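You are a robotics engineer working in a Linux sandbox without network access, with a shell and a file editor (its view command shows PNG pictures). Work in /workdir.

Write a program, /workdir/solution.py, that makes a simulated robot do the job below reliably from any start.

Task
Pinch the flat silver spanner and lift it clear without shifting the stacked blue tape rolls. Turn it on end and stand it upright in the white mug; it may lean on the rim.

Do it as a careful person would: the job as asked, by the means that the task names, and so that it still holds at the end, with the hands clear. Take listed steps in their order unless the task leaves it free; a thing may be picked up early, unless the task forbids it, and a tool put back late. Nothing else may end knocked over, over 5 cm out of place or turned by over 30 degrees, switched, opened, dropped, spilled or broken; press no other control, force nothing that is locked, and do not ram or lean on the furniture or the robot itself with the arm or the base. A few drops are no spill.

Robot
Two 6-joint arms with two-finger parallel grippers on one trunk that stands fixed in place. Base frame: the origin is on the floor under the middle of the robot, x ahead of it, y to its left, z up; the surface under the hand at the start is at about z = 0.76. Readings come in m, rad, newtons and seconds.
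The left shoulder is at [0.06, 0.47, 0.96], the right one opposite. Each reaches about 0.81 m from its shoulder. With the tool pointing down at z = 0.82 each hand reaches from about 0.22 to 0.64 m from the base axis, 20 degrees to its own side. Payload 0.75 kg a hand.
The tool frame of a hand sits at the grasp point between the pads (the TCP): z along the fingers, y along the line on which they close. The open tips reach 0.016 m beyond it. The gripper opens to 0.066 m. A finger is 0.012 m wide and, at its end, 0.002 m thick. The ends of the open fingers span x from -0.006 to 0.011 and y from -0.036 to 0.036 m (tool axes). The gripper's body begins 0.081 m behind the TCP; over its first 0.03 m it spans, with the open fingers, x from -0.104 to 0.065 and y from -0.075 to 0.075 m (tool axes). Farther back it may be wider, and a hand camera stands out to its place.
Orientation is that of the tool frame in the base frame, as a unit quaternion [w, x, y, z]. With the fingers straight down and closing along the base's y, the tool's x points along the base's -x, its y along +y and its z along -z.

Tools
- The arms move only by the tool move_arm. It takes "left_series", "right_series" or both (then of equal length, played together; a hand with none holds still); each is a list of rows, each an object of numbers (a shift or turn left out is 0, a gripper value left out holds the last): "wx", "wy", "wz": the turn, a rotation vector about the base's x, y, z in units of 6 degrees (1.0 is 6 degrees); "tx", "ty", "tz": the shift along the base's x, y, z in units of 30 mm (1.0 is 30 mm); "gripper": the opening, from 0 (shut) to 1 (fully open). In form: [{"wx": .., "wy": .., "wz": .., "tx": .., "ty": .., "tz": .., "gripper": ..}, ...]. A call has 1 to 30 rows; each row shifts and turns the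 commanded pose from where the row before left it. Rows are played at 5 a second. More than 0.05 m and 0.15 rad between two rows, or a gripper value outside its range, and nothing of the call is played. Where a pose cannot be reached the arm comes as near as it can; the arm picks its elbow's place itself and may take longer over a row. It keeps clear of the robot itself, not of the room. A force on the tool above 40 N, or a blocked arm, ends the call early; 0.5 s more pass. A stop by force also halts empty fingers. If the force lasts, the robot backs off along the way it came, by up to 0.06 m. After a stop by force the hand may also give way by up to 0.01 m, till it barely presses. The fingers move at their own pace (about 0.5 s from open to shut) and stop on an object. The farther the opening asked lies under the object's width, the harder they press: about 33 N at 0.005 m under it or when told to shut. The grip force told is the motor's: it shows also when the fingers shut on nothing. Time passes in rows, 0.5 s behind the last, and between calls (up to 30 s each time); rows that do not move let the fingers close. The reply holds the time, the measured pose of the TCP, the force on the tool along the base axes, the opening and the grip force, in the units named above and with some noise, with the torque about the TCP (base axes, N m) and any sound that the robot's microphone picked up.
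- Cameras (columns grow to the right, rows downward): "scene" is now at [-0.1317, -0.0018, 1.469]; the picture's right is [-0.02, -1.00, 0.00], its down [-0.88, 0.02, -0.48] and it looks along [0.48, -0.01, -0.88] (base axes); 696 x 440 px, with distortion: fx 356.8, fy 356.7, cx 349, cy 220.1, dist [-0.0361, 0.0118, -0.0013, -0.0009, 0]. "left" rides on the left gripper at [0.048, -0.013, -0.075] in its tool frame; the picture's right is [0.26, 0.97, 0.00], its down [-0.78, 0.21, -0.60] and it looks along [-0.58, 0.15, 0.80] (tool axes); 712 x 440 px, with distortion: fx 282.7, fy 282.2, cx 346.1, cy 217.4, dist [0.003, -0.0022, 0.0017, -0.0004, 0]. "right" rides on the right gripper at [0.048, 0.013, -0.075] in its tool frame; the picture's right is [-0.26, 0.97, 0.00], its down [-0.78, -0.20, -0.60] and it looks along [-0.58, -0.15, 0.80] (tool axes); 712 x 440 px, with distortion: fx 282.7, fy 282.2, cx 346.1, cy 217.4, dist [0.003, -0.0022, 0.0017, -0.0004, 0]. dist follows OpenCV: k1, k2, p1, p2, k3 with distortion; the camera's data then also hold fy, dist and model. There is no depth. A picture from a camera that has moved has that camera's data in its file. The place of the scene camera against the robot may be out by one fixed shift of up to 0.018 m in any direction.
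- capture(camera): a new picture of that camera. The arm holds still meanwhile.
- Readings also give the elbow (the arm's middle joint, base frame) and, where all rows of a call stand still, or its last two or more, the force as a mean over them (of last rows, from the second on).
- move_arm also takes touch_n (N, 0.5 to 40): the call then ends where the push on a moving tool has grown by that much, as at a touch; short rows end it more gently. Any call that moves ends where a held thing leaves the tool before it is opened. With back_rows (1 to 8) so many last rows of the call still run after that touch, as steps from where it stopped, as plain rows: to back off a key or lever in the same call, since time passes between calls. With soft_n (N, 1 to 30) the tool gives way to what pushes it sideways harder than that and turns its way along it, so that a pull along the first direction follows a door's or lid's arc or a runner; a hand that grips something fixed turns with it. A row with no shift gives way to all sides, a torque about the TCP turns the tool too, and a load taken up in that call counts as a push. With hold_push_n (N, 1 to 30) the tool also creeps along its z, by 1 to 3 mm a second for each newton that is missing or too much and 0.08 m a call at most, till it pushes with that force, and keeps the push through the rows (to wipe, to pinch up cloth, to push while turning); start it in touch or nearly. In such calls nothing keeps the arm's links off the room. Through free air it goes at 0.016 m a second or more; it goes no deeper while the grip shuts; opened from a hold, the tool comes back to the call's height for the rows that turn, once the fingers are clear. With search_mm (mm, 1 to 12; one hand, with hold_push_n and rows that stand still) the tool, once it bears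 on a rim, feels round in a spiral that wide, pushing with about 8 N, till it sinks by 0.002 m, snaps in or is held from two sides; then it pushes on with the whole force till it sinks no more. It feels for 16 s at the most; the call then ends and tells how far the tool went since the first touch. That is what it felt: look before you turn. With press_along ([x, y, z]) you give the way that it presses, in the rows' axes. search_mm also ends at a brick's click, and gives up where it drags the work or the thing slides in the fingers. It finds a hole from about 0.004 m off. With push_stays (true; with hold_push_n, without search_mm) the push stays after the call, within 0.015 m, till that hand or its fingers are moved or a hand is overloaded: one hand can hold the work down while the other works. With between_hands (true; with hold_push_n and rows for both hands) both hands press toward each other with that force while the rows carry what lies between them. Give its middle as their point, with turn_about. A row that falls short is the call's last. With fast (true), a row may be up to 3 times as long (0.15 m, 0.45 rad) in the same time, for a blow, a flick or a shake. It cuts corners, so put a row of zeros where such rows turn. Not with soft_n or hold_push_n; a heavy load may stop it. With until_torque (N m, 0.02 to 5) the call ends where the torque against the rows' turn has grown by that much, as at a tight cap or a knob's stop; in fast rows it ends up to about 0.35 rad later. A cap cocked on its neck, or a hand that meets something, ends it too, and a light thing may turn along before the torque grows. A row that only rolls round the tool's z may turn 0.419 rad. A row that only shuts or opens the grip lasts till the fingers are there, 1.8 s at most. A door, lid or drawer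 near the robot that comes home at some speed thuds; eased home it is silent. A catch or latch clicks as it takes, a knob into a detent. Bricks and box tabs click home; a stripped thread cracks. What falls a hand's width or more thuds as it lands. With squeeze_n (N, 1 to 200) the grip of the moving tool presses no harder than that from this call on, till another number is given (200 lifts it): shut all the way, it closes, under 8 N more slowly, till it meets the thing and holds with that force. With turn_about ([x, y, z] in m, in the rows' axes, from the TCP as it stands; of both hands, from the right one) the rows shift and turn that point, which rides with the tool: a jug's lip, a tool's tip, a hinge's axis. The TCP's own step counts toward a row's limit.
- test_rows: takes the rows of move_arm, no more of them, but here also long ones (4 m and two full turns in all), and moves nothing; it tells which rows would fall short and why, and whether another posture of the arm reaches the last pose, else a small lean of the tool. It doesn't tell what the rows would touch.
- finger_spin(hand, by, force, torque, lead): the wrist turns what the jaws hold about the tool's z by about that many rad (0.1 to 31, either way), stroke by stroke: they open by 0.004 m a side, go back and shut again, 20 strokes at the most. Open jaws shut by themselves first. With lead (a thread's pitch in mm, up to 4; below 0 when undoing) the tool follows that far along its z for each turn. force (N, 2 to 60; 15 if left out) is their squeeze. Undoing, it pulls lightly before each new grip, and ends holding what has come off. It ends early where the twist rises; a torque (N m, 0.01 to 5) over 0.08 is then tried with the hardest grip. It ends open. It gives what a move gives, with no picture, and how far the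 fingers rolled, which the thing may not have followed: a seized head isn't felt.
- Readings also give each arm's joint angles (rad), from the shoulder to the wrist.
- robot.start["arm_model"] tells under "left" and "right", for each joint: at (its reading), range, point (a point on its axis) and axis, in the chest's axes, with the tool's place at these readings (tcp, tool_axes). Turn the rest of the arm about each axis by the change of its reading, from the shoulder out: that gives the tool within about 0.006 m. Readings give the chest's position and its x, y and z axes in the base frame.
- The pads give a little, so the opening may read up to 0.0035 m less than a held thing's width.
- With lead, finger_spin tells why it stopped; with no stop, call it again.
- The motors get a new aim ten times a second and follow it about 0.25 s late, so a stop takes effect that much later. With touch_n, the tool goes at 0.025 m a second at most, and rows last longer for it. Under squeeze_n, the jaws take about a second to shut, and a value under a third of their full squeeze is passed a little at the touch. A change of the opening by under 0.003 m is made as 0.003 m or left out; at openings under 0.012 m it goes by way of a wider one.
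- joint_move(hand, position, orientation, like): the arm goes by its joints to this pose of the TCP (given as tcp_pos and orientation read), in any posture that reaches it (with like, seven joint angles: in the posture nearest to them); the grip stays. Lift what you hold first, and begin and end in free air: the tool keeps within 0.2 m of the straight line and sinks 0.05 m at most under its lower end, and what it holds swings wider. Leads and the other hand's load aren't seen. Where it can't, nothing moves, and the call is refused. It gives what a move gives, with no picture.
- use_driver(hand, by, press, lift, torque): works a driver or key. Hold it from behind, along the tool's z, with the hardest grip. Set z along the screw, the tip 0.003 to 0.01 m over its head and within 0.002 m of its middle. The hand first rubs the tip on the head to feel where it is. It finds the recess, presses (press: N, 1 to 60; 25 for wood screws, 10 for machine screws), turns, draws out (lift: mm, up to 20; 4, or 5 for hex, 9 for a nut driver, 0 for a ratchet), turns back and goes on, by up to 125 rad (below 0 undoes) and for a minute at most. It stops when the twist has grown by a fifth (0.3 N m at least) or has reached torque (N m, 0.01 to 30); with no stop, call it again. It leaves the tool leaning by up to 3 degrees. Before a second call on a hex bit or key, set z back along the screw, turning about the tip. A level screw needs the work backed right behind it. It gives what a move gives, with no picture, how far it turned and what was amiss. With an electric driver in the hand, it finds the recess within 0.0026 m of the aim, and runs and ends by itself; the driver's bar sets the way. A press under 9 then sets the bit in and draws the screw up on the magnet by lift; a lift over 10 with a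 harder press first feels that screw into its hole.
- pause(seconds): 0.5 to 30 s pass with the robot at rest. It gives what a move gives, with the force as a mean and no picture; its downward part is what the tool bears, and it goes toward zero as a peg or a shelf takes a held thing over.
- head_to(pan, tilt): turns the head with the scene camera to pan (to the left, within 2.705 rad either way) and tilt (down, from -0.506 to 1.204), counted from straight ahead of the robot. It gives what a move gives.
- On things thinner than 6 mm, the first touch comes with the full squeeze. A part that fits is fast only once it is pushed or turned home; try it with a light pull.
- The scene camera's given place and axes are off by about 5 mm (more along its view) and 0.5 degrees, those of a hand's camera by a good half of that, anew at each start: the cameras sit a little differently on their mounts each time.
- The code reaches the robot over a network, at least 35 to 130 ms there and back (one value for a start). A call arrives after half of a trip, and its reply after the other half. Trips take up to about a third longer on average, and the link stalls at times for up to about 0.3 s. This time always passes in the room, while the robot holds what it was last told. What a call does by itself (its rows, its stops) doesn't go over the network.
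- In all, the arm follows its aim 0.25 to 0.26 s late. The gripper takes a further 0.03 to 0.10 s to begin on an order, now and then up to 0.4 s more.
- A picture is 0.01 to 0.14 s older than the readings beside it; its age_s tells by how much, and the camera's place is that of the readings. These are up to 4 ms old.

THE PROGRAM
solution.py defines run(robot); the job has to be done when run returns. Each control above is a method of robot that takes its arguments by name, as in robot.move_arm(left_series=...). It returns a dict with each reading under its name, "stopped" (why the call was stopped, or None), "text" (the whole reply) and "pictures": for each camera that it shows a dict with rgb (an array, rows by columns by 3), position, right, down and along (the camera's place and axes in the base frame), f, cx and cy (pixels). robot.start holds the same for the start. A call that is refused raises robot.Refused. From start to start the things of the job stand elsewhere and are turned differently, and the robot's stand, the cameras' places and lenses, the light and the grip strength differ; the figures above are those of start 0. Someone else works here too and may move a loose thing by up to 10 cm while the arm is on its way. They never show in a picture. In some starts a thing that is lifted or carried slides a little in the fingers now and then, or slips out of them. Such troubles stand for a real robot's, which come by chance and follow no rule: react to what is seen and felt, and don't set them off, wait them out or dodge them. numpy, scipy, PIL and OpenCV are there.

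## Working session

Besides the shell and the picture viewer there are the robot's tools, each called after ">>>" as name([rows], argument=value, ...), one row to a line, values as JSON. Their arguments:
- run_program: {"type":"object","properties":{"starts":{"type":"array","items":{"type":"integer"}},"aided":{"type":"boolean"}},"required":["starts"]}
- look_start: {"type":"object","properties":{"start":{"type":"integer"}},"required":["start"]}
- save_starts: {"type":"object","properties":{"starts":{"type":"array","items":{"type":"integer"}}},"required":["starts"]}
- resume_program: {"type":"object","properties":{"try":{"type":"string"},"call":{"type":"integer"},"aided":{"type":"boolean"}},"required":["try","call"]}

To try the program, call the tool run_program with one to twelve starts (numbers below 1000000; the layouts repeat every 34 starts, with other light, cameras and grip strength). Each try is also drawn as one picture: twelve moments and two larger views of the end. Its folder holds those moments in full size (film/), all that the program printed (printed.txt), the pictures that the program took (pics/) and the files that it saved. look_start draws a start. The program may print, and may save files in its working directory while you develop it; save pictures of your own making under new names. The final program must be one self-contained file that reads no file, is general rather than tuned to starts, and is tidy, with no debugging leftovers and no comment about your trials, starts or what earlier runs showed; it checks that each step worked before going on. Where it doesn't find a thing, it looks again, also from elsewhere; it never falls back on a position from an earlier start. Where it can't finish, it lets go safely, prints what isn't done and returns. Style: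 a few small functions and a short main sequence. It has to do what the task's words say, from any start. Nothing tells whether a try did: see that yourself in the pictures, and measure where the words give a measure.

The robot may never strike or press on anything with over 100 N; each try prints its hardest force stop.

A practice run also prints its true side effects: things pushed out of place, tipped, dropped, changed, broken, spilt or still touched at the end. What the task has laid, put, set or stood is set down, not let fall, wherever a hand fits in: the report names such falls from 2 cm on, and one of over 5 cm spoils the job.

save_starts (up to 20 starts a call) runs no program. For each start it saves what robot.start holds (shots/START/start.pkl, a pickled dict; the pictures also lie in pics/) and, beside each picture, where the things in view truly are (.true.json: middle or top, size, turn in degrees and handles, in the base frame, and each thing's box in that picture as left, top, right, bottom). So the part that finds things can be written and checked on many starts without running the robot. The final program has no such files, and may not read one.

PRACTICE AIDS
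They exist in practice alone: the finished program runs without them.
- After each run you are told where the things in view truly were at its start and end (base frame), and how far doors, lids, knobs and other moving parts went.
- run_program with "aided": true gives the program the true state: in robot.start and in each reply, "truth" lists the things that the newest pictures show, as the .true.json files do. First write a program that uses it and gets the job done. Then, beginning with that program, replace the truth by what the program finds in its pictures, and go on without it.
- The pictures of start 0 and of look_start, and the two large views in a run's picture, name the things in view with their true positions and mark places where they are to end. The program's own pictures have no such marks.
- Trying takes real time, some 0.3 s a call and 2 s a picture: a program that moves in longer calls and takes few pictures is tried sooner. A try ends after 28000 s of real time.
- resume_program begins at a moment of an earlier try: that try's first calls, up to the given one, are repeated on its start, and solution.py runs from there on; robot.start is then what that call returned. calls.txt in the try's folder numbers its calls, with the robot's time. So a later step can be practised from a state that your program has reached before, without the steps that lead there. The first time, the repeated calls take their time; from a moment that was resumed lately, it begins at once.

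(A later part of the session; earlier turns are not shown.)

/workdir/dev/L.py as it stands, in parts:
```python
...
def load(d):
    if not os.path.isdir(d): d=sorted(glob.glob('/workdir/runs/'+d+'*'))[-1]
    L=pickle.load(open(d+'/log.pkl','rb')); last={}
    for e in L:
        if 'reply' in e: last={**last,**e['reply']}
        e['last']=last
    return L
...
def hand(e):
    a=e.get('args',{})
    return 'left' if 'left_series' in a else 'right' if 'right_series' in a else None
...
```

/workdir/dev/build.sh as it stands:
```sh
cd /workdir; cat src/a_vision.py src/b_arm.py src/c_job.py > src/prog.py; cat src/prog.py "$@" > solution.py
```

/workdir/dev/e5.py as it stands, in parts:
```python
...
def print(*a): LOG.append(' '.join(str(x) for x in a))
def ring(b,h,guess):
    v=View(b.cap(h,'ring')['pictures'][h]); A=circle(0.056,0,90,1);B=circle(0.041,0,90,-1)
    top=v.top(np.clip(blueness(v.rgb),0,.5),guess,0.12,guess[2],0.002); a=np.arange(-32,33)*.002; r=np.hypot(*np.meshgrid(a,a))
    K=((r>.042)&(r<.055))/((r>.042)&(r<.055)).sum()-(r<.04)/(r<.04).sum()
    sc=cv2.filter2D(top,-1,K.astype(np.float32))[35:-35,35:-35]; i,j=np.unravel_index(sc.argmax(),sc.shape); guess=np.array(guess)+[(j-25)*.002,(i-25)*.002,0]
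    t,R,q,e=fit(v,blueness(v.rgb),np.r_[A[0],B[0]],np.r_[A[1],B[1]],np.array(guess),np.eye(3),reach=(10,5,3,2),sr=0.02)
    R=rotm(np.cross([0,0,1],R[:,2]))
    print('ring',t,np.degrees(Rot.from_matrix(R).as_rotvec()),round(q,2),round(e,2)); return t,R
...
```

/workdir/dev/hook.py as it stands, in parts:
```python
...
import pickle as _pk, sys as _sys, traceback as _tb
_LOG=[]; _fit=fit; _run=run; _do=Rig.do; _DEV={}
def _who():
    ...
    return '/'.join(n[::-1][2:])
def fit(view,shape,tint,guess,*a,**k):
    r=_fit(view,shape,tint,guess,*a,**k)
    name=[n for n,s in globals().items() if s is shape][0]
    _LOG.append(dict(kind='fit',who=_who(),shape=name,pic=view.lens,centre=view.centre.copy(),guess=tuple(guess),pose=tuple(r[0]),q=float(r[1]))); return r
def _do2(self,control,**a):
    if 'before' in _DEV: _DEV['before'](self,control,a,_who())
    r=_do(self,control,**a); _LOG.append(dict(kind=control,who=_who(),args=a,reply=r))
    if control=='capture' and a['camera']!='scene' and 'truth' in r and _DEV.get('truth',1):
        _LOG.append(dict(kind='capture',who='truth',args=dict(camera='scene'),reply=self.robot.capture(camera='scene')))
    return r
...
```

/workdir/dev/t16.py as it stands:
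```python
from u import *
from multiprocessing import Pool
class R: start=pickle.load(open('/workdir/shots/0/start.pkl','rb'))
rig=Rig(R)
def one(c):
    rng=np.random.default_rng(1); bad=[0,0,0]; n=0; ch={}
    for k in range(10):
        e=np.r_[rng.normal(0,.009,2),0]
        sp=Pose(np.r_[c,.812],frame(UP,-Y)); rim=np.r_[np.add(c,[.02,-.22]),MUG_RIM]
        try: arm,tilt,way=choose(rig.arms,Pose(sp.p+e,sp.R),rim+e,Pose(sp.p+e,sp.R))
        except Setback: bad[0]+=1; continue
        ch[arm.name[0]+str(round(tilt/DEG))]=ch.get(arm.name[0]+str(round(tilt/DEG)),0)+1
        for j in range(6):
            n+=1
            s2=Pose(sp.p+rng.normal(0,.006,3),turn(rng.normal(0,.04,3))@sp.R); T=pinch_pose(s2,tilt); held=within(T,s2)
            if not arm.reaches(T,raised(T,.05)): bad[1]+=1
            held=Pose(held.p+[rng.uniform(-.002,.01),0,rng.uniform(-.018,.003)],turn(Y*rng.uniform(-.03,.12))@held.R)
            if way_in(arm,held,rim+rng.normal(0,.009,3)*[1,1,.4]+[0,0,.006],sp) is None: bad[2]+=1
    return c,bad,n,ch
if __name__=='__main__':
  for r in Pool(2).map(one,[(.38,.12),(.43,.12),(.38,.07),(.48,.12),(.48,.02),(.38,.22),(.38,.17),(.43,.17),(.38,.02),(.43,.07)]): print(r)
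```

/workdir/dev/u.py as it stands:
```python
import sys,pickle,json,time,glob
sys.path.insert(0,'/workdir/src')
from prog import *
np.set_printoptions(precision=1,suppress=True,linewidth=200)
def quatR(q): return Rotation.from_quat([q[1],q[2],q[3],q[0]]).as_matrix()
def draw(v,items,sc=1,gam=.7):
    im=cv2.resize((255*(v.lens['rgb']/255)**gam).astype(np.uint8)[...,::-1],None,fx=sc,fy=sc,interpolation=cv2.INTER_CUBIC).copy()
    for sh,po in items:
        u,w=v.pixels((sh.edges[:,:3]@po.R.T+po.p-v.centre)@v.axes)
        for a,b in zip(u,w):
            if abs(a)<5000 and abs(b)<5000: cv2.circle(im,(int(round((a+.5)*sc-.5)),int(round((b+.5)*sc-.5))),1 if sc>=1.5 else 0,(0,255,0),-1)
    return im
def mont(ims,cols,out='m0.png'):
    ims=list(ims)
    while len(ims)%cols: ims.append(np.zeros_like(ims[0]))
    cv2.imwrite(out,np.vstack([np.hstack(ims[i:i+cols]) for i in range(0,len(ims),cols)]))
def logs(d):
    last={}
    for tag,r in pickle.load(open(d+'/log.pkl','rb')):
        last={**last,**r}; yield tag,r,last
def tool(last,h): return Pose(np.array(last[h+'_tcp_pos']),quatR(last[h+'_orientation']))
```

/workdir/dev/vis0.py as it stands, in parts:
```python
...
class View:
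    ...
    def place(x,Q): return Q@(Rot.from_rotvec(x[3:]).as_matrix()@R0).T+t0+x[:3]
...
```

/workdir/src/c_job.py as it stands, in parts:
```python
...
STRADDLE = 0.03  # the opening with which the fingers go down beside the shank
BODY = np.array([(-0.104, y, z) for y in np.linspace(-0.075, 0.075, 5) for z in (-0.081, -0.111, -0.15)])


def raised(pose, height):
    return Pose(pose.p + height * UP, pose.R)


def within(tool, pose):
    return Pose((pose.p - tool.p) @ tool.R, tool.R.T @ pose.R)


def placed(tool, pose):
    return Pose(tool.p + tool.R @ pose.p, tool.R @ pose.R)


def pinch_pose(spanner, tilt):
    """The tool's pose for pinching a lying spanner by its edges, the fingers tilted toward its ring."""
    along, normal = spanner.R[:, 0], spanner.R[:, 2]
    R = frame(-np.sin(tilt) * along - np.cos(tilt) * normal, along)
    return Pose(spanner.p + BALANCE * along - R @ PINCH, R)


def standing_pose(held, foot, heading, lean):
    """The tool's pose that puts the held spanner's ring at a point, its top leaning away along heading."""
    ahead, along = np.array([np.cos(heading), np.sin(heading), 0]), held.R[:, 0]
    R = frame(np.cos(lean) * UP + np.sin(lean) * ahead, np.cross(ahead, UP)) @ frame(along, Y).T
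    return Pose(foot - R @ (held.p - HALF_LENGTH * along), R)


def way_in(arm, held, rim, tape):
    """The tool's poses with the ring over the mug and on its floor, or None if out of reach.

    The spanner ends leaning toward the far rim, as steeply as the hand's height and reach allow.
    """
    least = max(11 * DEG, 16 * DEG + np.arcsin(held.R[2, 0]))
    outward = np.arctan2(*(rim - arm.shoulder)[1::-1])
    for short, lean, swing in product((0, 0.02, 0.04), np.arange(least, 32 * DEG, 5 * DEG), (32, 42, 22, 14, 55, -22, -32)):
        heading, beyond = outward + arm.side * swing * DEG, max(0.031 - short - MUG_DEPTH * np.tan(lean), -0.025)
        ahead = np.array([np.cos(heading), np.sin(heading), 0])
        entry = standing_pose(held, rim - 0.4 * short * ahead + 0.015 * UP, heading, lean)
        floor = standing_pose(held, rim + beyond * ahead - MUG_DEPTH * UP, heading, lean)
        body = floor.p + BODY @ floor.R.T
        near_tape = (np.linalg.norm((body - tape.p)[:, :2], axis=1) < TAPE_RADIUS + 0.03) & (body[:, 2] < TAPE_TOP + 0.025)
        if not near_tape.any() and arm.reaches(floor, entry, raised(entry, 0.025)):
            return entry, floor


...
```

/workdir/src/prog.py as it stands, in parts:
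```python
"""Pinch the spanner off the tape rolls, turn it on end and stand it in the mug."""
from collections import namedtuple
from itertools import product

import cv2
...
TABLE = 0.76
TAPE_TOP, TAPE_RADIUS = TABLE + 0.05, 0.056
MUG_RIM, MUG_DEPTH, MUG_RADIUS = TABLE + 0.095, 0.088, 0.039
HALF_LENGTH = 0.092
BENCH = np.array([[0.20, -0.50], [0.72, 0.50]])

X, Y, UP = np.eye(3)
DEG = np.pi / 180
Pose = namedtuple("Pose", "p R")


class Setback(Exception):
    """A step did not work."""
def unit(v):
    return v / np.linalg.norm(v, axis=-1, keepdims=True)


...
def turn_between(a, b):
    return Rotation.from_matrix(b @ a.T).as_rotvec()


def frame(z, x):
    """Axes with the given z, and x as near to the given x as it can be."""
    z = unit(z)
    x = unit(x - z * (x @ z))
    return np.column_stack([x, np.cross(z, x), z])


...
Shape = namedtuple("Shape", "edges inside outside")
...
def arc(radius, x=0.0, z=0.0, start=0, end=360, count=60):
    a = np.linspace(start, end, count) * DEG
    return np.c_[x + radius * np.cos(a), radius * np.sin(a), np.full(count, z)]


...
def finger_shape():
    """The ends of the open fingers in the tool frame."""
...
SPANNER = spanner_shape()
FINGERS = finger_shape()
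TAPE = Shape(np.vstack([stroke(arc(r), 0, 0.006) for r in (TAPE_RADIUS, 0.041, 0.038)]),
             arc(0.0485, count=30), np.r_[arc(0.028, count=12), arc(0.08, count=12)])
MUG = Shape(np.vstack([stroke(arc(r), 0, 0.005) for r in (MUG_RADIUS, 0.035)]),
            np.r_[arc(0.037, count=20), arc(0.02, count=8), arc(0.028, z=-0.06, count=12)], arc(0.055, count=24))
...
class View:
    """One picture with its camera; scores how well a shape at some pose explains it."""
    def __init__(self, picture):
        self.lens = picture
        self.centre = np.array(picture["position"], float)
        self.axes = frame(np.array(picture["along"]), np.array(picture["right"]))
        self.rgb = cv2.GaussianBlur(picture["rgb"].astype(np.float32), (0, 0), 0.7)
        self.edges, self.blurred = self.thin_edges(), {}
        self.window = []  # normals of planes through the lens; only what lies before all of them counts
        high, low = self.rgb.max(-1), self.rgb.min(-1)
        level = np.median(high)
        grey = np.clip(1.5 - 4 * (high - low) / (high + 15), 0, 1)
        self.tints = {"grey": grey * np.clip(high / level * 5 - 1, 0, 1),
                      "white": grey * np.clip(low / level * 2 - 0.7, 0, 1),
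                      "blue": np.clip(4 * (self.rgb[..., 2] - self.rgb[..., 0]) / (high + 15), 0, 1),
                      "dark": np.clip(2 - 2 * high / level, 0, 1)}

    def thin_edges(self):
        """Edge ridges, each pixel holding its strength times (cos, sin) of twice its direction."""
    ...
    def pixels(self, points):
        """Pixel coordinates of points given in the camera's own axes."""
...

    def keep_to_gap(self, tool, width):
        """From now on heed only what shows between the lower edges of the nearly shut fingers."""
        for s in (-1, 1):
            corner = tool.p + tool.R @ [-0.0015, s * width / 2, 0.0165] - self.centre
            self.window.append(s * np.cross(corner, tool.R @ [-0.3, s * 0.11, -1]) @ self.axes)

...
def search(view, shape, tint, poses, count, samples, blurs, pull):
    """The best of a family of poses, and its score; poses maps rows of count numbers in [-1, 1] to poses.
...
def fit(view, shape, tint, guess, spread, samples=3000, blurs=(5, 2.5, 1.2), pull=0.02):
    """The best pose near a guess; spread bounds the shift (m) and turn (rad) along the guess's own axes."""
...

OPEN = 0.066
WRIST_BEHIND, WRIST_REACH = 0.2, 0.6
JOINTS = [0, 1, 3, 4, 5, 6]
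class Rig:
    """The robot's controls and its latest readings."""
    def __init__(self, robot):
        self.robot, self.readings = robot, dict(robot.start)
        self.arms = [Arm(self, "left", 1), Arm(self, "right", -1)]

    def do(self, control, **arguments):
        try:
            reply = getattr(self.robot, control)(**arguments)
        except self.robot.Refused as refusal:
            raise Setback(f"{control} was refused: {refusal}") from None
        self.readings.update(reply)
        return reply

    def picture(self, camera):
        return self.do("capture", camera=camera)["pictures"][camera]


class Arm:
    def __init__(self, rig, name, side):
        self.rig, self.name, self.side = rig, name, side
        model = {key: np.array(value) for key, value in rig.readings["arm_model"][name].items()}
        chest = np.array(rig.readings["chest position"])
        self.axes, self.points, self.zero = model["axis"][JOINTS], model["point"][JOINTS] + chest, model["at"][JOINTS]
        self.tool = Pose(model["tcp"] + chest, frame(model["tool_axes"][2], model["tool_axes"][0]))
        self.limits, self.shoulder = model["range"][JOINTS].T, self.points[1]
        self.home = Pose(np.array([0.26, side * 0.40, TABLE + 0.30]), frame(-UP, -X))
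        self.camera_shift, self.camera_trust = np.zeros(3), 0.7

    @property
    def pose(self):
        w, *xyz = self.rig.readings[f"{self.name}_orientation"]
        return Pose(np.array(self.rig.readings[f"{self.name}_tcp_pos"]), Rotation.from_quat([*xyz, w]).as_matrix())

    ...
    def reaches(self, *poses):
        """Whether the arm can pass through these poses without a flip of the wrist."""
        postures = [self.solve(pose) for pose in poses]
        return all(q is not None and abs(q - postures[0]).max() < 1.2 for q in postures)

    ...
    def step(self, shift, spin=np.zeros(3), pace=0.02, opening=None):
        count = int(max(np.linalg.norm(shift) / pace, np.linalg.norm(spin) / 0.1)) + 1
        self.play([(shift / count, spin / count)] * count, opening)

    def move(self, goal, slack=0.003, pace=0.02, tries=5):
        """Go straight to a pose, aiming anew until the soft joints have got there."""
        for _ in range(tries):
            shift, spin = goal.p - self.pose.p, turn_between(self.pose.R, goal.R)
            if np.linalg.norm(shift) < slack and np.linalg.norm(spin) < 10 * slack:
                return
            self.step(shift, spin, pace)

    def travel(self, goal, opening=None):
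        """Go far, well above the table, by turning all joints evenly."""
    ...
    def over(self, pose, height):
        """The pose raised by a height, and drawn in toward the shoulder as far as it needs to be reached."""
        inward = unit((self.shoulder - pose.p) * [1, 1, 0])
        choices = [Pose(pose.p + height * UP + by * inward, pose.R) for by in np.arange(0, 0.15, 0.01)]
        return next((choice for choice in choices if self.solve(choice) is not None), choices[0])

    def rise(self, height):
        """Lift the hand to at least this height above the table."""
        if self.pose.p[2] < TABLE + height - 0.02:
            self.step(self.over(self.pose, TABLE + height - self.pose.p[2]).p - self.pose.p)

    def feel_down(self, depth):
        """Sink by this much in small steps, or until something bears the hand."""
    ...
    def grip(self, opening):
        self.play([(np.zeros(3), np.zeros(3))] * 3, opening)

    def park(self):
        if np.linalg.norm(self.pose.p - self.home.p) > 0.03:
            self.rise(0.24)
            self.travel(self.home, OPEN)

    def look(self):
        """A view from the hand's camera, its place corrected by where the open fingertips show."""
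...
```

```bash
cd /workdir && python3 - <<'E'
a=open('src/a_vision.py').read()
a=a.replace("from collections import namedtuple\n","from collections import namedtuple\nfrom contextlib import suppress\n")
a=a.replace('''                      "dark": np.clip(2 - 2 * high / level, 0, 1)}
''','''                      "dark": np.clip(2 - 2 * high / level, 0, 1)}
        self.tints["new"] = self.tints["grey"]
''')
a=a.replace('''    def keep_to_gap(''','''    def compare(self, earlier):
        """Keep the tint "new" to what has changed since an earlier view from the same place."""
        change = abs(np.sqrt(self.rgb + 8) - np.sqrt(earlier.rgb + 8)).max(-1)
        self.tints["new"] = np.clip(1.5 * (change - np.median(change)) - 0.4, 0, 1) * (0.3 + 0.7 * self.tints["grey"])

    def keep_to_gap(''')
open('src/a_vision.py','w').write(a)

b=open('src/b_arm.py').read()
b=b.replace('''OPEN = 0.066
''','''OPEN, EMPTY = 0.066, 0.0005
''')
b=b.replace('''        self.arms = [Arm(self, "left", 1), Arm(self, "right", -1)]
''','''        self.arms = [Arm(self, "left", 1), Arm(self, "right", -1)]
        self.first_view = None
''')
b=b.replace('''        return self.do("capture", camera=camera)["pictures"][camera]
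''','''        return self.do("capture", camera=camera)["pictures"][camera]

    def overview(self):
        """A view of the bench from the head, compared with the first such view."""
        if not self.first_view:
            self.do("head_to", pan=0.0, tilt=0.9)
        view = View(self.picture("scene"))
        self.first_view = self.first_view or view
        view.compare(self.first_view)
        return view
''')
b=b.replace('''        self.camera_shift, self.camera_trust = np.zeros(3), 0.7
''','''        self.lookout = Pose(np.array([0.26, side * 0.08, TABLE + 0.32]), self.home.R)
        self.camera_shift, self.camera_trust = np.zeros(3), 0.7
        self.picked_at = None  # the tool's pose where it took what it holds
''')
b=b.replace('''        """Lift the hand to at least this height above the table."""
        if self.pose.p[2] < TABLE + height - 0.02:
''','''        """Lift the hand to at least this height above the table, at first straight up."""
        if self.pose.p[2] < TAPE_TOP + 0.02:
            self.step(0.05 * UP, pace=0.012)
        if self.pose.p[2] < TABLE + height - 0.02:
''')
open('src/b_arm.py','w').write(b)

c=open('src/c_job.py').read()
c=c[:c.index("def way_in(")]+'''def clears(tool, top, radius, margin):
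    """Whether the hand keeps a margin from an upright cylinder, given by the middle of its top."""
    offsets = tool.p + HAND @ tool.R.T - top
    return ((np.linalg.norm(offsets[:, :2], axis=1) > radius + margin) | (offsets[:, 2] > margin)).all()


def way_in(arm, held, rim, tape):
    """The tool's poses with the ring over the mug and on its floor.

    The spanner ends leaning toward the far rim, as steeply as the hand's height and reach allow.
    """
    leans = np.arange(max(11 * DEG, 16 * DEG + np.arcsin(held.R[2, 0])), 32 * DEG, 5 * DEG)
    outward = np.arctan2(*(rim - arm.shoulder)[1::-1])
    for short, lean, swing in product((0, 0.02, 0.04), leans, (32, 42, 22, 14, 55, -22, -32)):
        heading, beyond = outward + arm.side * swing * DEG, max(0.031 - short - MUG_DEPTH * np.tan(lean), -0.025)
        ahead = np.array([np.cos(heading), np.sin(heading), 0])
        entry = standing_pose(held, rim - 0.4 * short * ahead + 0.015 * UP, ahead, lean)
        floor = standing_pose(held, rim + beyond * ahead - MUG_DEPTH * UP, ahead, lean)
        if clears(floor, tape.p, TAPE_RADIUS, 0.025) and arm.reaches(floor, entry, raised(entry, 0.025)):
            return entry, floor
    raise Setback(f"the {arm.name} arm cannot stand the spanner in the mug")


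def choose(arms, spanner, mug, tape):
    """An arm, a tilt for its pinch and its pose over the mug, if possible with some reach to spare."""
    for spare, tilt, arm in product((0.05, 0.03, 0.0), np.array([5, 12, 20, 28, -3, 36]) * DEG, arms):
        tool, further = pinch_pose(spanner, tilt), spare * unit(mug.p - arm.shoulder)
        held, far = within(tool, spanner), Pose(tool.p + 0.4 * further, tool.R)
        free = clears(tool, mug.p, MUG_RADIUS, 0.005) and clears(tool, tape.p, TAPE_RADIUS, 0.005)
        if free and arm.reaches(far, raised(far, 0.05)):
            with suppress(Setback):
                way_in(arm, held, mug.p + further, tape)
                return arm, tilt, way_in(arm, held, mug.p, tape)[0]
    raise Setback("neither hand can get at both the spanner and the mug")


# ---------------------------------------------------------------- finding things

def find_round(view, shape, tint, height):
    """The top of the mug or of the tape anywhere on the bench, or None."""
    top, match = fit(view, shape, tint, raised(BENCH, height), [*BENCH_HALF, 0, 0, 0, 0], 16000, (2.5, 1.2), 0)
    return top if match > 0.6 else None


def find_spanner(view, tape):
    """The spanner on the tape, or wherever else it has come to lie, or None."""
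    fits = [fit(view, SPANNER, "grey", raised(tape, 0.002), [0.04, 0.04, 0, 0, 0, np.pi], 12000, (2, 1), 0)]
    if fits[0][1] < 0.6:
        fits.append(fit(view, SPANNER, "new", raised(BENCH, TABLE + 0.005), [*BENCH_HALF, 0, 0, 0, np.pi], 100000, (2, 1), 0))
    spanner, match = max(fits, key=lambda found: found[1])
    return spanner if match > 0.5 else None


def lookouts(rig):
    """Views of the bench: from the head and then, while more are wanted, from each hand."""
    yield rig.overview()
    for arm in rig.arms:
        arm.travel(arm.lookout)
        view = arm.look()
        arm.park()
        yield view


def survey(rig):
    """The poses of the lying spanner, the mug's rim and the tape's top."""
    spanner = mug = tape = None
    for view in lookouts(rig):
        mug = mug or find_round(view, MUG, "white", MUG_RIM)
        if not spanner:
            tape = find_round(view, TAPE, "blue", TAPE_TOP)
            spanner = tape and find_spanner(view, tape)
        if spanner and mug:
            return spanner, mug, tape
    raise Setback(f"the {'spanner' if mug else 'mug'} is not in view")


def sight_mug(arm, mug, entry):
    """The rim as this arm finds it, in the posture in which it will set the spanner in."""
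    arm.travel(raised(entry, 0.02), OPEN)
    mug, match = fit(arm.look(), MUG, "white", mug, [0.05, 0.05, 0.025, 0.1, 0.1, 0], 6000, (8, 4, 2, 1.2))
    if match < 0.6:
        raise Setback("the mug is not under the hand")
    return mug


def sight_spanner(arm, spanner, tape, first):
    """The spanner and the tape from the hand's camera. The tape gives the height of a spanner on it."""
    view, doubt = arm.look(), 0.05 if first else 0.015
    if abs(within(tape, spanner).p[2] - 0.002) < 1e-4:
        seen, _ = fit(view, TAPE, "blue", tape, [doubt, doubt, doubt * 0.6, doubt * 3, doubt * 3, 0], 6000, (8, 4, 2, 1.2))
        spread = [0.025, 0.025, 0, 0, 0, 0.25] if first else [0.001, 0.005, 0, 0, 0, 0.06]
        (spanner, match), tape = fit(view, SPANNER, "grey", placed(seen, within(tape, spanner)), spread), seen
    elif first:
        spanner, match = fit(view, SPANNER, "grey", raised(spanner, 0.02), [0.06, 0.06, 0.045, 0, 0.5, 0.4], 60000, (8, 4, 2, 1.2))
    else:
        spanner, match = fit(view, SPANNER, "grey", spanner, [0.012, 0.012, 0.012, 0, 0.06, 0.06])
    if match < 0.6:
        raise Setback("the spanner is not under the hand")
    return spanner, tape


def check_held(arm, view, held):
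    """The spanner's pose in the tool frame, as it shows between the fingers now."""
    if arm.width < EMPTY:
        raise Setback("the spanner has slipped from the pinch")
    seen, match = fit(view, SPANNER, None, placed(arm.pose, held), [0.02, 0.002, 0.022, 0.08, 0.6, 0.1], 9000, pull=0.04)
    if match < 0.27:
        raise Setback("the spanner has swung round in the pinch")
    return within(arm.pose, seen)


def check_mug(arm, view, mug):
    """The rim as it shows through the gap between the fingers; a faint one counts only where it was before."""
    view.keep_to_gap(arm.pose, arm.width)
    seen, match = fit(view, MUG, "white", mug, [0.04, 0.04, 0, 0, 0, 0], 3000, (4, 2, 1.2))
    if match < (0.45 if np.linalg.norm(seen.p - mug.p) < 0.01 else 0.6):
        raise Setback("the mug is no longer under the spanner")
    return seen


def stands_in_mug(view):
    """Whether the view newly shows a spanner with its foot on the mug's floor, leaning on the rim."""
    def poses(x):
        foot = np.c_[0.028 * x[:, :2], np.full(len(x), -MUG_DEPTH)]
        along = unit(0.033 * np.c_[np.cos(3.5 * x[:, 2]), np.sin(3.5 * x[:, 2]), np.zeros(len(x))] - foot)
        angles = np.c_[1.8 * x[:, 3], -np.arcsin(along[:, 2]), np.arctan2(along[:, 1], along[:, 0])]
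        return mug.p + foot + HALF_LENGTH * along, Rotation.from_euler("xyz", angles).as_matrix()

    mug = find_round(view, MUG, "white", MUG_RIM)
    return mug is not None and search(view, UPPER_PART, "new", poses, 4, 10000, (2, 1), 0)[1] > 0.5


# ---------------------------------------------------------------- the steps

def straddle(arm, spanner, tape, tilt):
    """Bring the fingers down on both sides of the shank, correcting by eye on the way."""
    tool = pinch_pose(spanner, tilt)
    arm.travel(arm.over(Pose(tool.p + 0.1 * np.tan(tilt + 0.3) * spanner.R[:, 0], tool.R), HOVER - tool.p[2]), OPEN)
    spanner, tape = sight_spanner(arm, spanner, tape, True)
    arm.grip(STRADDLE)
    for height, slack in ((0.06, 0.01), (0.03, 0.003), (0.016, 0.003)):
        for _ in range(3):
            arm.move(raised(pinch_pose(spanner, tilt), height), slack * 0.7, pace=0.012, tries=3 if height > 0.02 else 1)
            spanner, tape = sight_spanner(arm, spanner, tape, False)
            miss = abs(within(arm.pose, raised(pinch_pose(spanner, tilt), height)).p * [1, 1, 0.6]).max()
            if miss < slack:
                break
        if miss > slack + 0.004:
            raise Setback("the fingers did not get round the spanner")
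    arm.feel_down(arm.pose.p[2] - pinch_pose(spanner, tilt).p[2])
    return sight_spanner(arm, spanner, tape, False)


def pinch_and_lift(arm, spanner):
    """Shut the fingers and lift the spanner clear. Returns its pose in the tool frame."""
    lying, in_plane = within(arm.pose, spanner), np.array([1, 0, 1])
    arm.picked_at = arm.pose
    arm.grip(0.0)
    arm.step(0.055 * UP, pace=0.012)
    expected = Pose(lying.p * in_plane, frame(lying.R[:, 2] * in_plane, lying.R[:, 0] * in_plane))
    return check_held(arm, arm.look(), expected)


def turn_over_mug(arm, held, mug, tape):
    """Turn the spanner on end with its ring over the mug. Returns how it is held and the tool's pose to sink to."""
    arm.rise(0.18)
    arm.travel(raised(way_in(arm, held, mug.p, tape)[0], 0.02))
    for slack in (0.007, 0.007, 0.008, 0.01, 0.012):
        view = arm.look()
        held, mug = check_held(arm, view, held), check_mug(arm, view, mug)
        entry, floor = way_in(arm, held, mug.p, tape)
        if np.linalg.norm((entry.p - arm.pose.p)[:2]) < slack and np.linalg.norm(turn_between(entry.R, arm.pose.R)) < 10 * slack:
            return held, floor
        arm.move(raised(entry, 0.01), slack=0.004)
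    raise Setback("the spanner did not come over the mug")


def stand_in_mug(arm, held, floor):
    """Lower the spanner until the mug's floor bears it, let go and draw the hand away."""
    for height in (0.06, 0.008):
        arm.move(raised(floor, height), pace=0.012, tries=2)
        now = check_held(arm, arm.look(), held)
        floor, held = raised(floor, floor.R[2] @ (ring(held) - ring(now))), now
    arm.feel_down(0.025)
    if arm.pose.p[2] > floor.p[2] + 0.02:
        raise Setback("the spanner is caught above the mug's floor")
    arm.picked_at = None
    arm.grip(0.017)
    arm.grip(OPEN)
    arm.step(0.03 * UP)
    arm.step(-0.07 * floor.R[:, 2] + 0.04 * UP)


def clear_hand(arm):
    """Lay down what the hand still holds where it was picked up, and park the arm."""
    if arm.picked_at and arm.width > EMPTY:
        arm.rise(0.24)
        arm.travel(arm.over(arm.picked_at, HOVER - arm.picked_at.p[2]))
        arm.move(raised(arm.picked_at, 0.02), pace=0.012)
        arm.feel_down(arm.pose.p[2] - TABLE)
        arm.grip(STRADDLE)
    arm.picked_at = None
    arm.park()


def move_spanner(rig):
    spanner, mug, tape = survey(rig)
    arm, tilt, entry = choose(rig.arms, spanner, mug, tape)
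    mug = sight_mug(arm, mug, entry)
    spanner, tape = straddle(arm, spanner, tape, tilt)
    held = pinch_and_lift(arm, spanner)
    held, floor = turn_over_mug(arm, held, mug, tape)
    stand_in_mug(arm, held, floor)


def run(robot):
    rig = Rig(robot)
    for tries_left in range(TRIES, -1, -1):
        try:
            for arm in rig.arms:
                clear_hand(arm)
            if stands_in_mug(rig.overview()):
                print("Done: the spanner stands in the mug.")
                return
            if tries_left:
                move_spanner(rig)
        except Setback as setback:
            print(f"Setback: {setback}.")
    print("Not done: the spanner is not seen standing in the mug.")
'''
c=c.replace('''BODY = np.array([(-0.104, y, z) for y in np.linspace(-0.075, 0.075, 5) for z in (-0.081, -0.111, -0.15)])
''','''HOVER = TAPE_TOP + 0.1  # the height from which the hand first looks at the spanner
TRIES = 5
HAND = np.array([*product((-0.104, -0.02), np.linspace(-0.075, 0.075, 5), (-0.081, -0.111, -0.15)),
                 *product((0.065,), np.linspace(-0.075, 0.075, 5), (-0.081,)), (0, -0.035, -0.04), (0, 0.035, -0.04)])
''')
old=c[c.index("def standing_pose"):c.index("def clears")]
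c=c.replace(old,'''def ring(spanner):
    """The tip of the spanner's ring end."""
    return spanner.p - HALF_LENGTH * spanner.R[:, 0]


def standing_pose(held, foot, ahead, lean):
    """The tool's pose that puts the held spanner's ring at a point, its top leaning ahead."""
    R = frame(np.cos(lean) * UP + np.sin(lean) * ahead, np.cross(ahead, UP)) @ frame(held.R[:, 0], Y).T
    return Pose(foot - R @ ring(held), R)


''')
open('src/c_job.py','w').write(c)
a=open('src/a_vision.py').read()
a=a.replace("BENCH = np.array([[0.20, -0.50], [0.72, 0.50]])\n","")
a=a.replace('''Pose = namedtuple("Pose", "p R")
''','''Pose = namedtuple("Pose", "p R")
BENCH, BENCH_HALF = Pose(0.46 * X, np.eye(3)), (0.26, 0.5)  # the area that is searched
''')
a=a.replace('''FINGERS = finger_shape()
''','''UPPER_PART = Shape(*(points[points[:, 0] > -0.03] for points in map(np.array, SPANNER)))
FINGERS = finger_shape()
''')
open('src/a_vision.py','w').write(a)
E
sh dev/build.sh dev/hook.py; cd dev; cat > t19.py <<'E'
from L import *
import prog
from multiprocessing import Pool
def one(d):
    L=load(d)
    c=[e for e in L if e['kind']=='capture' and e['who']!='truth' and e['args']['camera']=='scene']
    if len(c)<2: return d
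    a,b=[View(e['reply']['pictures']['scene']) for e in (c[0],c[-1])]
    Q=[]; s0=prog.search
    def s(*x,**k):
        r=s0(*x,**k); Q.append('%.2f'%r[1]); return r
    prog.search=s
    a.compare(a); b.compare(a)
    r0=stands_in_mug(a); r1=stands_in_mug(b); t=find_round(b,TAPE,'blue',TAPE_TOP); r2=find_spanner(b,t)
    prog.search=s0
    return d[-7:],r0,r1,None if r2 is None else r2.p.round(2).tolist(),Q
if __name__=='__main__':
    for r in Pool(2).map(one,sorted(glob.glob('/workdir/runs/019*')+glob.glob('/workdir/runs/017*'))): print(*r) if isinstance(r,tuple) else 0
E
time OMP_NUM_THREADS=1 python3 t19.py; OMP_NUM_THREADS=1 python3 - <<'E'
s=open('t16.py').read().replace("rim+e,Pose","Pose(rim+e,np.eye(3)),Pose").replace("            if way_in(arm,held,rim+rng.normal(0,.009,3)*[1,1,.4]+[0,0,.006],sp) is None: bad[2]+=1","            try: way_in(arm,held,rim+rng.normal(0,.009,3)*[1,1,.4]+[0,0,.006],sp)\n            except Setback: bad[2]+=1")
open('t16.py','w').write(s)
E
OMP_NUM_THREADS=1 python3 t16.py
```

```text
start10 True True None ['0.99', '0.54', '0.97', '0.71', '1.09', '0.25', '0.38']
start12 True True [0.52, -0.18, 0.76] ['1.12', '0.62', '1.03', '0.73', '1.19', '0.22', '0.56']
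start13 False True [0.63, -0.15, 0.76] ['1.07', '0.49', '1.05', '0.79', '1.18', '0.30', '0.58']
start20 False True [0.7, -0.29, 0.76] ['1.00', '0.39', '0.94', '0.79', '1.12', '0.25', '0.51']
start21 True True None ['1.09', '0.53', '1.02', '0.71', '1.08', '0.24', '0.49']
_start9 True True [0.54, -0.1, 0.76] ['1.06', '0.56', '1.00', '0.72', '1.11', '0.25', '0.54']
start14 True True None ['1.10', '0.57', '1.06', '0.71', '1.21', '0.27', '0.45']
start15 False True [0.55, -0.11, 0.76] ['1.06', '0.48', '0.98', '0.76', '1.09', '0.26', '0.56']
start16 True True None ['1.09', '0.58', '1.03', '0.77', '1.11', '0.24', '0.48']
start17 False True [0.61, -0.07, 0.76] ['1.06', '0.45', '0.99', '0.68', '1.20', '0.31', '0.55']
start18 True True None ['1.07', '0.51', '1.02', '0.68', '1.21', '0.30', '0.46']
start19 True True [0.53, -0.13, 0.76] ['1.07', '0.59', '1.00', '0.72', '1.21', '0.26', '0.53']
start22 False True None ['1.06', '0.48', '1.00', '0.77', '1.14', '0.25', '0.49']
start23 True True None ['1.04', '0.54', '0.97', '0.59', '1.23', '0.27', '0.49']
start24 False True [0.55, -0.14, 0.76] ['0.94', '0.40', '0.92', '0.72', '1.13', '0.23', '0.54']
start29 False True None ['1.02', '0.45', '1.00', '0.58', '1.12', '0.25', '0.43']
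start31 False True [0.66, -0.13, 0.76] ['1.03', '0.50', '0.95', '0.67', '1.12', '0.28', '0.51']
((0.38, 0.12), [0, 0, 0], 60, {'l5': 10})
((0.43, 0.12), [0, 0, 0], 60, {'l5': 10})
((0.38, 0.07), [0, 0, 0], 60, {'l5': 8, 'r20': 2})
((0.48, 0.12), [0, 0, 0], 60, {'l5': 10})
((0.48, 0.02), [0, 0, 0], 60, {'r36': 4, 'r28': 6})
((0.38, 0.22), [0, 0, 0], 60, {'l5': 10})
((0.38, 0.17), [0, 0, 0], 60, {'l5': 10})
((0.43, 0.17), [0, 0, 0], 60, {'l5': 10})
((0.38, 0.02), [0, 0, 0], 60, {'r5': 9, 'r12': 1})
((0.43, 0.07), [0, 0, 0], 60, {'r36': 4, 'r28': 6})
real	0m24.315s
user	0m37.355s
sys	0m7.874s
```

```bash
cd /workdir && python3 - <<'E'
a=open('src/a_vision.py').read()
a=a.replace("from contextlib import suppress\n","from contextlib import suppress\nfrom copy import copy\n")
a=a.replace('''        self.tints["new"] = self.tints["grey"]
''','')
old=a[a.index("    def compare(self"):a.index("    def keep_to_gap(")]
a=a.replace(old,'''    def since(self, earlier):
        """A copy that shows only what has changed since an earlier view from the same place."""
        change = abs(np.sqrt(self.rgb + 8) - np.sqrt(earlier.rgb + 8)).max(-1)
        new, news = np.clip(2 * (change - np.median(change)) - 0.5, 0, 1), copy(self)
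        news.edges, news.blurred = self.edges * cv2.dilate(new, None)[..., None], {}
        news.tints = {"grey": new * (0.3 + 0.7 * self.tints["grey"])}
        return news

''')
open('src/a_vision.py','w').write(a)
E
sh dev/build.sh dev/hook.py; cd dev; cat > t19.py <<'E'
from L import *
import prog
from multiprocessing import Pool
def standing(view,mug):
    def poses(x):
        foot = np.c_[0.028 * x[:, :2], np.full(len(x), -MUG_DEPTH)]
        along = unit(0.033 * np.c_[np.cos(3.5 * x[:, 2]), np.sin(3.5 * x[:, 2]), np.zeros(len(x))] - foot)
        angles = np.c_[1.8 * x[:, 3], -np.arcsin(along[:, 2]), np.arctan2(along[:, 1], along[:, 0])]
        return mug.p + foot + HALF_LENGTH * along, Rotation.from_euler("xyz", angles).as_matrix()
    return search(view, UPPER_PART, "grey", poses, 4, 10000, (2, 1), 0)
def bench(v): return fit(v, SPANNER, "grey", raised(BENCH, TABLE + 0.005), [*BENCH_HALF, 0, 0, 0, np.pi], 100000, (2, 1), 0)
def one(d):
    L=load(d)
    c=[e for e in L if e['kind']=='capture' and e['who']!='truth' and e['args']['camera']=='scene']
    if len(c)<2: return d
    a,b=[View(e['reply']['pictures']['scene']) for e in (c[0],c[-1])]
    mug=find_round(b,MUG,'white',MUG_RIM); n=b.since(a); r=a.since(b)
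    s=standing(n,mug)
    # mug moved: compare the first picture with a shifted copy
    p=dict(a.lens); p['rgb']=np.roll(p['rgb'],(25,30),(0,1)); m=a.since(View(p))
    return d[-7:],'stand %.2f lean %.0f bench %.2f | empty stand %.2f bench(on tape) %.2f | moved %.2f'%(s[1],np.arccos(s[0].R[2,0])/DEG,bench(n)[1],standing(r,mug)[1],bench(r)[1],standing(m,mug)[1])
if __name__=='__main__':
    for r in Pool(2).map(one,sorted(glob.glob('/workdir/runs/019*')+glob.glob('/workdir/runs/017*'))): print(*r) if isinstance(r,tuple) else 0
E
time OMP_NUM_THREADS=1 python3 t19.py
```

```text
start10 stand 0.70 lean 36 bench 0.29 | empty stand 0.61 bench(on tape) 0.75 | moved 0.70
start12 stand 0.69 lean 4 bench 0.53 | empty stand 0.75 bench(on tape) 0.74 | moved 0.70
start13 stand 0.72 lean 27 bench 0.55 | empty stand 0.69 bench(on tape) 0.80 | moved 0.71
start20 stand 0.78 lean 35 bench 0.56 | empty stand 0.62 bench(on tape) 0.69 | moved 0.57
start21 stand 0.70 lean 34 bench 0.52 | empty stand 0.64 bench(on tape) 0.74 | moved 0.74
_start9 stand 0.69 lean 38 bench 0.53 | empty stand 0.84 bench(on tape) 0.73 | moved 0.75
start14 stand 0.72 lean 10 bench 0.52 | empty stand 0.61 bench(on tape) 0.84 | moved 0.62
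start15 stand 0.74 lean 33 bench 0.54 | empty stand 0.71 bench(on tape) 0.71 | moved 0.75
start16 stand 0.70 lean 32 bench 0.53 | empty stand 0.74 bench(on tape) 0.77 | moved 0.76
start17 stand 0.73 lean 6 bench 0.54 | empty stand 0.57 bench(on tape) 0.78 | moved 0.63
start18 stand 0.71 lean 8 bench 0.51 | empty stand 0.69 bench(on tape) 0.76 | moved 0.61
start19 stand 0.70 lean 30 bench 0.53 | empty stand 0.70 bench(on tape) 0.78 | moved 0.60
start22 stand 0.72 lean 34 bench 0.48 | empty stand 0.69 bench(on tape) 0.81 | moved 0.62
start23 stand 0.58 lean 13 bench 0.42 | empty stand 0.66 bench(on tape) 0.83 | moved 0.53
start24 stand 0.74 lean 9 bench 0.52 | empty stand 0.57 bench(on tape) 0.69 | moved 0.39
start29 stand 0.55 lean 34 bench 0.55 | empty stand 0.52 bench(on tape) 0.68 | moved 0.49
start31 stand 0.68 lean 4 bench 0.54 | empty stand 0.55 bench(on tape) 0.80 | moved 0.62
real	0m34.558s
user	0m54.289s
sys	0m10.136s
```

```bash
cd /workdir/dev; cat > t19.py <<'E'
from L import *
import prog
from multiprocessing import Pool
TOP = Shape(*(points[points[:, 0] > 0.02] for points in map(np.array, SPANNER)))
def standing(view,mug):
    def poses(x):
        foot = np.c_[0.028 * x[:, :2], np.full(len(x), -MUG_DEPTH)]
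        along = unit(0.033 * np.c_[np.cos(1.8 * x[:, 2]), np.sin(1.8 * x[:, 2]), np.zeros(len(x))] - foot)
        angles = np.c_[1.8 * x[:, 3], -np.arcsin(along[:, 2]), np.arctan2(along[:, 1], along[:, 0])]
        return mug.p + foot + HALF_LENGTH * along, Rotation.from_euler("xyz", angles).as_matrix()
    return search(view, TOP, "grey", poses, 4, 10000, (2, 1), 0)
def moved(a,mug,d):
    pts=np.r_[arc(.041),arc(.041,z=-.095)]+mug.p; u,v=a.pixels((pts-a.centre)@a.axes)
    m=np.zeros(a.rgb.shape[:2],np.uint8); cv2.fillConvexPoly(m,cv2.convexHull(np.c_[u,v].round().astype(np.int32)),1)
    im=cv2.inpaint(a.lens['rgb'].astype(np.uint8),m,3,cv2.INPAINT_TELEA); m2=np.roll(m,d,(0,1))>0
    im[m2]=np.roll(a.lens['rgb'],d,(0,1))[m2]
    p=dict(a.lens); p['rgb']=im; b=View(p); return standing(b.since(a),find_round(b,MUG,'white',MUG_RIM))[1]
def one(d):
    L=load(d)
    c=[e for e in L if e['kind']=='capture' and e['who']!='truth' and e['args']['camera']=='scene']
    if len(c)<2: return d
    a,b=[View(e['reply']['pictures']['scene']) for e in (c[0],c[-1])]
    mug=find_round(b,MUG,'white',MUG_RIM); n=b.since(a)
    s=standing(n,mug)
    return d[-7:],'stand %.2f lean %.0f | moved'%(s[1],np.arccos(s[0].R[2,0])/DEG),['%.2f'%moved(a,mug,k) for k in ((2,1),(-3,2),(20,-15),(0,30),(28,5))]
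if __name__=='__main__':
    for r in Pool(2).map(one,sorted(glob.glob('/workdir/runs/019*')+glob.glob('/workdir/runs/017*'))): print(*r) if isinstance(r,tuple) else 0
E
time OMP_NUM_THREADS=1 python3 t19.py
```

```text
start10 stand 0.55 lean 21 | moved ['0.50', '0.39', '0.44', '0.38', '0.46']
start12 stand 0.99 lean 33 | moved ['0.55', '0.40', '0.48', '0.37', '0.47']
start13 stand 0.93 lean 33 | moved ['0.46', '0.31', '0.53', '0.26', '0.46']
start20 stand 0.92 lean 26 | moved ['0.51', '0.25', '0.35', '0.29', '0.39']
start21 stand 0.81 lean 27 | moved ['0.58', '0.24', '0.44', '0.43', '0.42']
_start9 stand 1.02 lean 12 | moved ['0.56', '0.45', '0.58', '0.46', '0.55']
start14 stand 1.02 lean 31 | moved ['0.54', '0.34', '0.60', '0.42', '0.46']
start15 stand 0.93 lean 29 | moved ['0.57', '0.41', '0.59', '0.35', '0.45']
start16 stand 0.85 lean 11 | moved ['0.56', '0.39', '0.55', '0.39', '0.46']
start17 stand 1.05 lean 31 | moved ['0.45', '0.29', '0.30', '0.28', '0.43']
start18 stand 1.01 lean 30 | moved ['0.51', '0.33', '0.51', '0.45', '0.43']
start19 stand 0.94 lean 32 | moved ['0.55', '0.45', '0.55', '0.43', '0.46']
start22 stand 0.93 lean 32 | moved ['0.53', '0.37', '0.50', '0.51', '0.40']
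start23 stand 0.84 lean 33 | moved ['0.40', '0.30', '0.28', '0.41', '0.50']
start24 stand 1.06 lean 32 | moved ['0.52', '0.38', '0.44', '0.50', '0.37']
start29 stand 0.62 lean 13 | moved ['0.52', '0.45', '0.41', '0.37', '0.41']
start31 stand 0.97 lean 33 | moved ['0.45', '0.29', '0.45', '0.25', '0.44']
real	0m15.470s
user	0m28.175s
sys	0m0.953s
```

```bash
cd /workdir && python3 - <<'E'
a=open('src/a_vision.py').read()
a=a.replace("UPPER_PART = Shape(*(points[points[:, 0] > -0.03]","JAW_END = Shape(*(points[points[:, 0] > 0.02]")
old=a[a.index("    def since(self"):a.index("    def keep_to_gap(")]
a=a.replace(old,'''    def compare(self, earlier):
        """Make news a copy that shows only what has changed since an earlier view from the same place."""
        change = abs(np.sqrt(self.rgb + 8) - np.sqrt(earlier.rgb + 8)).max(-1)
        new, self.news = np.clip(2 * (change - np.median(change)) - 0.5, 0, 1), copy(self)
        self.news.edges, self.news.blurred = self.edges * cv2.dilate(new, None)[..., None], {}
        self.news.tints = {"grey": new * (0.3 + 0.7 * self.tints["grey"])}

''')
a=a.replace("self.edges, self.blurred = self.thin_edges(), {}","self.edges, self.blurred, self.news = self.thin_edges(), {}, None")
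open('src/a_vision.py','w').write(a)

c=open('src/c_job.py').read()
old=c[c.index("def find_round("):c.index("def lookouts(")]
c=c.replace(old,'''def find_round(view, shape, tint, height):
    """The top of the mug or of the tape anywhere on the bench, or None."""
    top, match = fit(view, shape, tint, raised(BENCH, height), [*BENCH_HALF, 0, 0, 0, 0], 16000, (2.5, 1.2), 0)
    return top if match > 0.65 else None


def fit_standing(view, mug):
    """The best pose of a spanner that has its ring on the mug's floor and leans on the far half of the rim."""
    def poses(x):
        foot = np.c_[0.028 * x[:, :2], np.full(len(x), -MUG_DEPTH)]
        along = unit(0.033 * np.c_[np.cos(1.8 * x[:, 2]), np.sin(1.8 * x[:, 2]), np.zeros(len(x))] - foot)
        angles = np.c_[1.8 * x[:, 3], -np.arcsin(along[:, 2]), np.arctan2(along[:, 1], along[:, 0])]
        return mug.p + foot + HALF_LENGTH * along, Rotation.from_euler("xyz", angles).as_matrix()

    return search(view, JAW_END, "grey", poses, 4, 10000, (2, 1), 0)


def find_spanner(view, mug, tape):
    """The spanner on the tape, in the mug or anywhere on the table, whichever shows most clearly; or None."""
    on_tape = fit(view, SPANNER, "grey", raised(tape, ON_TAPE), [0.04, 0.04, 0, 0, 0, np.pi], 12000, (2, 1), 0)
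    on_table = fit(view.news or view, SPANNER, "grey", raised(BENCH, TABLE + 0.005), [*BENCH_HALF, 0, 0, 0, np.pi], 100000, (2, 1), 0)
    options = [(*on_tape, 0.5), (*on_table, 0.6 if view.news else 0.75)]
    if view.news:
        options.append((*fit_standing(view.news, mug), 0.5))
    spanner, match, least = max(options, key=lambda option: option[1] - option[2])
    return spanner if match > least else None


''')
old=c[c.index("def survey("):c.index("def sight_mug(")]
c=c.replace(old,'''def survey(rig):
    """The poses of the spanner, the mug's rim and the tape's top."""
    for view in lookouts(rig):
        mug, tape = find_round(view, MUG, "white", MUG_RIM), find_round(view, TAPE, "blue", TAPE_TOP)
        spanner = mug and tape and find_spanner(view, mug, tape)
        if spanner:
            return spanner, mug, tape
    raise Setback("no camera shows the spanner together with the mug and the tape")


''')
old=c[c.index("def stands_in_mug("):c.index("# ---------------------------------------------------------------- the steps")]
c=c.replace(old,"")
c=c.replace("if abs(within(tape, spanner).p[2] - 0.002) < 1e-4:","if np.isclose(within(tape, spanner).p[2], ON_TAPE):")
c=c.replace("HOVER = TAPE_TOP","ON_TAPE = 0.002  # the height of the spanner's middle over the tape that it lies on\nHOVER = TAPE_TOP")
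c=c[:c.index("def move_spanner(")]+'''def move_spanner(rig, spanner, mug, tape):
    arm, tilt, entry = choose(rig.arms, spanner, mug, tape)
    mug = sight_mug(arm, mug, entry)
    spanner, tape = straddle(arm, spanner, tape, tilt)
    held = pinch_and_lift(arm, spanner)
    held, floor = turn_over_mug(arm, held, mug, tape)
    stand_in_mug(arm, held, floor)


def run(robot):
    rig = Rig(robot)
    for tries_left in range(TRIES, -1, -1):
        try:
            for arm in rig.arms:
                clear_hand(arm)
            spanner, mug, tape = survey(rig)
            if spanner.R[2, 0] > np.cos(45 * DEG):
                print("Done: the spanner stands in the mug.")
                return
            if tries_left:
                move_spanner(rig, spanner, mug, tape)
        except Setback as setback:
            print(f"Setback: {setback}.")
    print("Not done: the spanner is not seen standing in the mug.")
'''
open('src/c_job.py','w').write(c)
h=open('dev/hook.py').read()
h=h.replace("_LOG=[]; _fit=fit;","_LOG=[]; _fit=search;")
h=h.replace("def fit(view,shape,tint,guess,*a,**k):\n    r=_fit(view,shape,tint,guess,*a,**k)","def search(view,shape,tint,*a,**k):\n    r=_fit(view,shape,tint,*a,**k)").replace("guess=tuple(guess),","")
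h=h.replace("_DEV.get('truth',1)","_DEV.get('truth',0)")
open('dev/hook.py','w').write(h)
E
sh dev/build.sh dev/hook.py; python3 -c "import ast;ast.parse(open('solution.py').read())"; python3 -m pyflakes src/prog.py 2>&1 | head; wc -l src/prog.py
```

```text
python3.13: No module named pyflakes
669 src/prog.py
```

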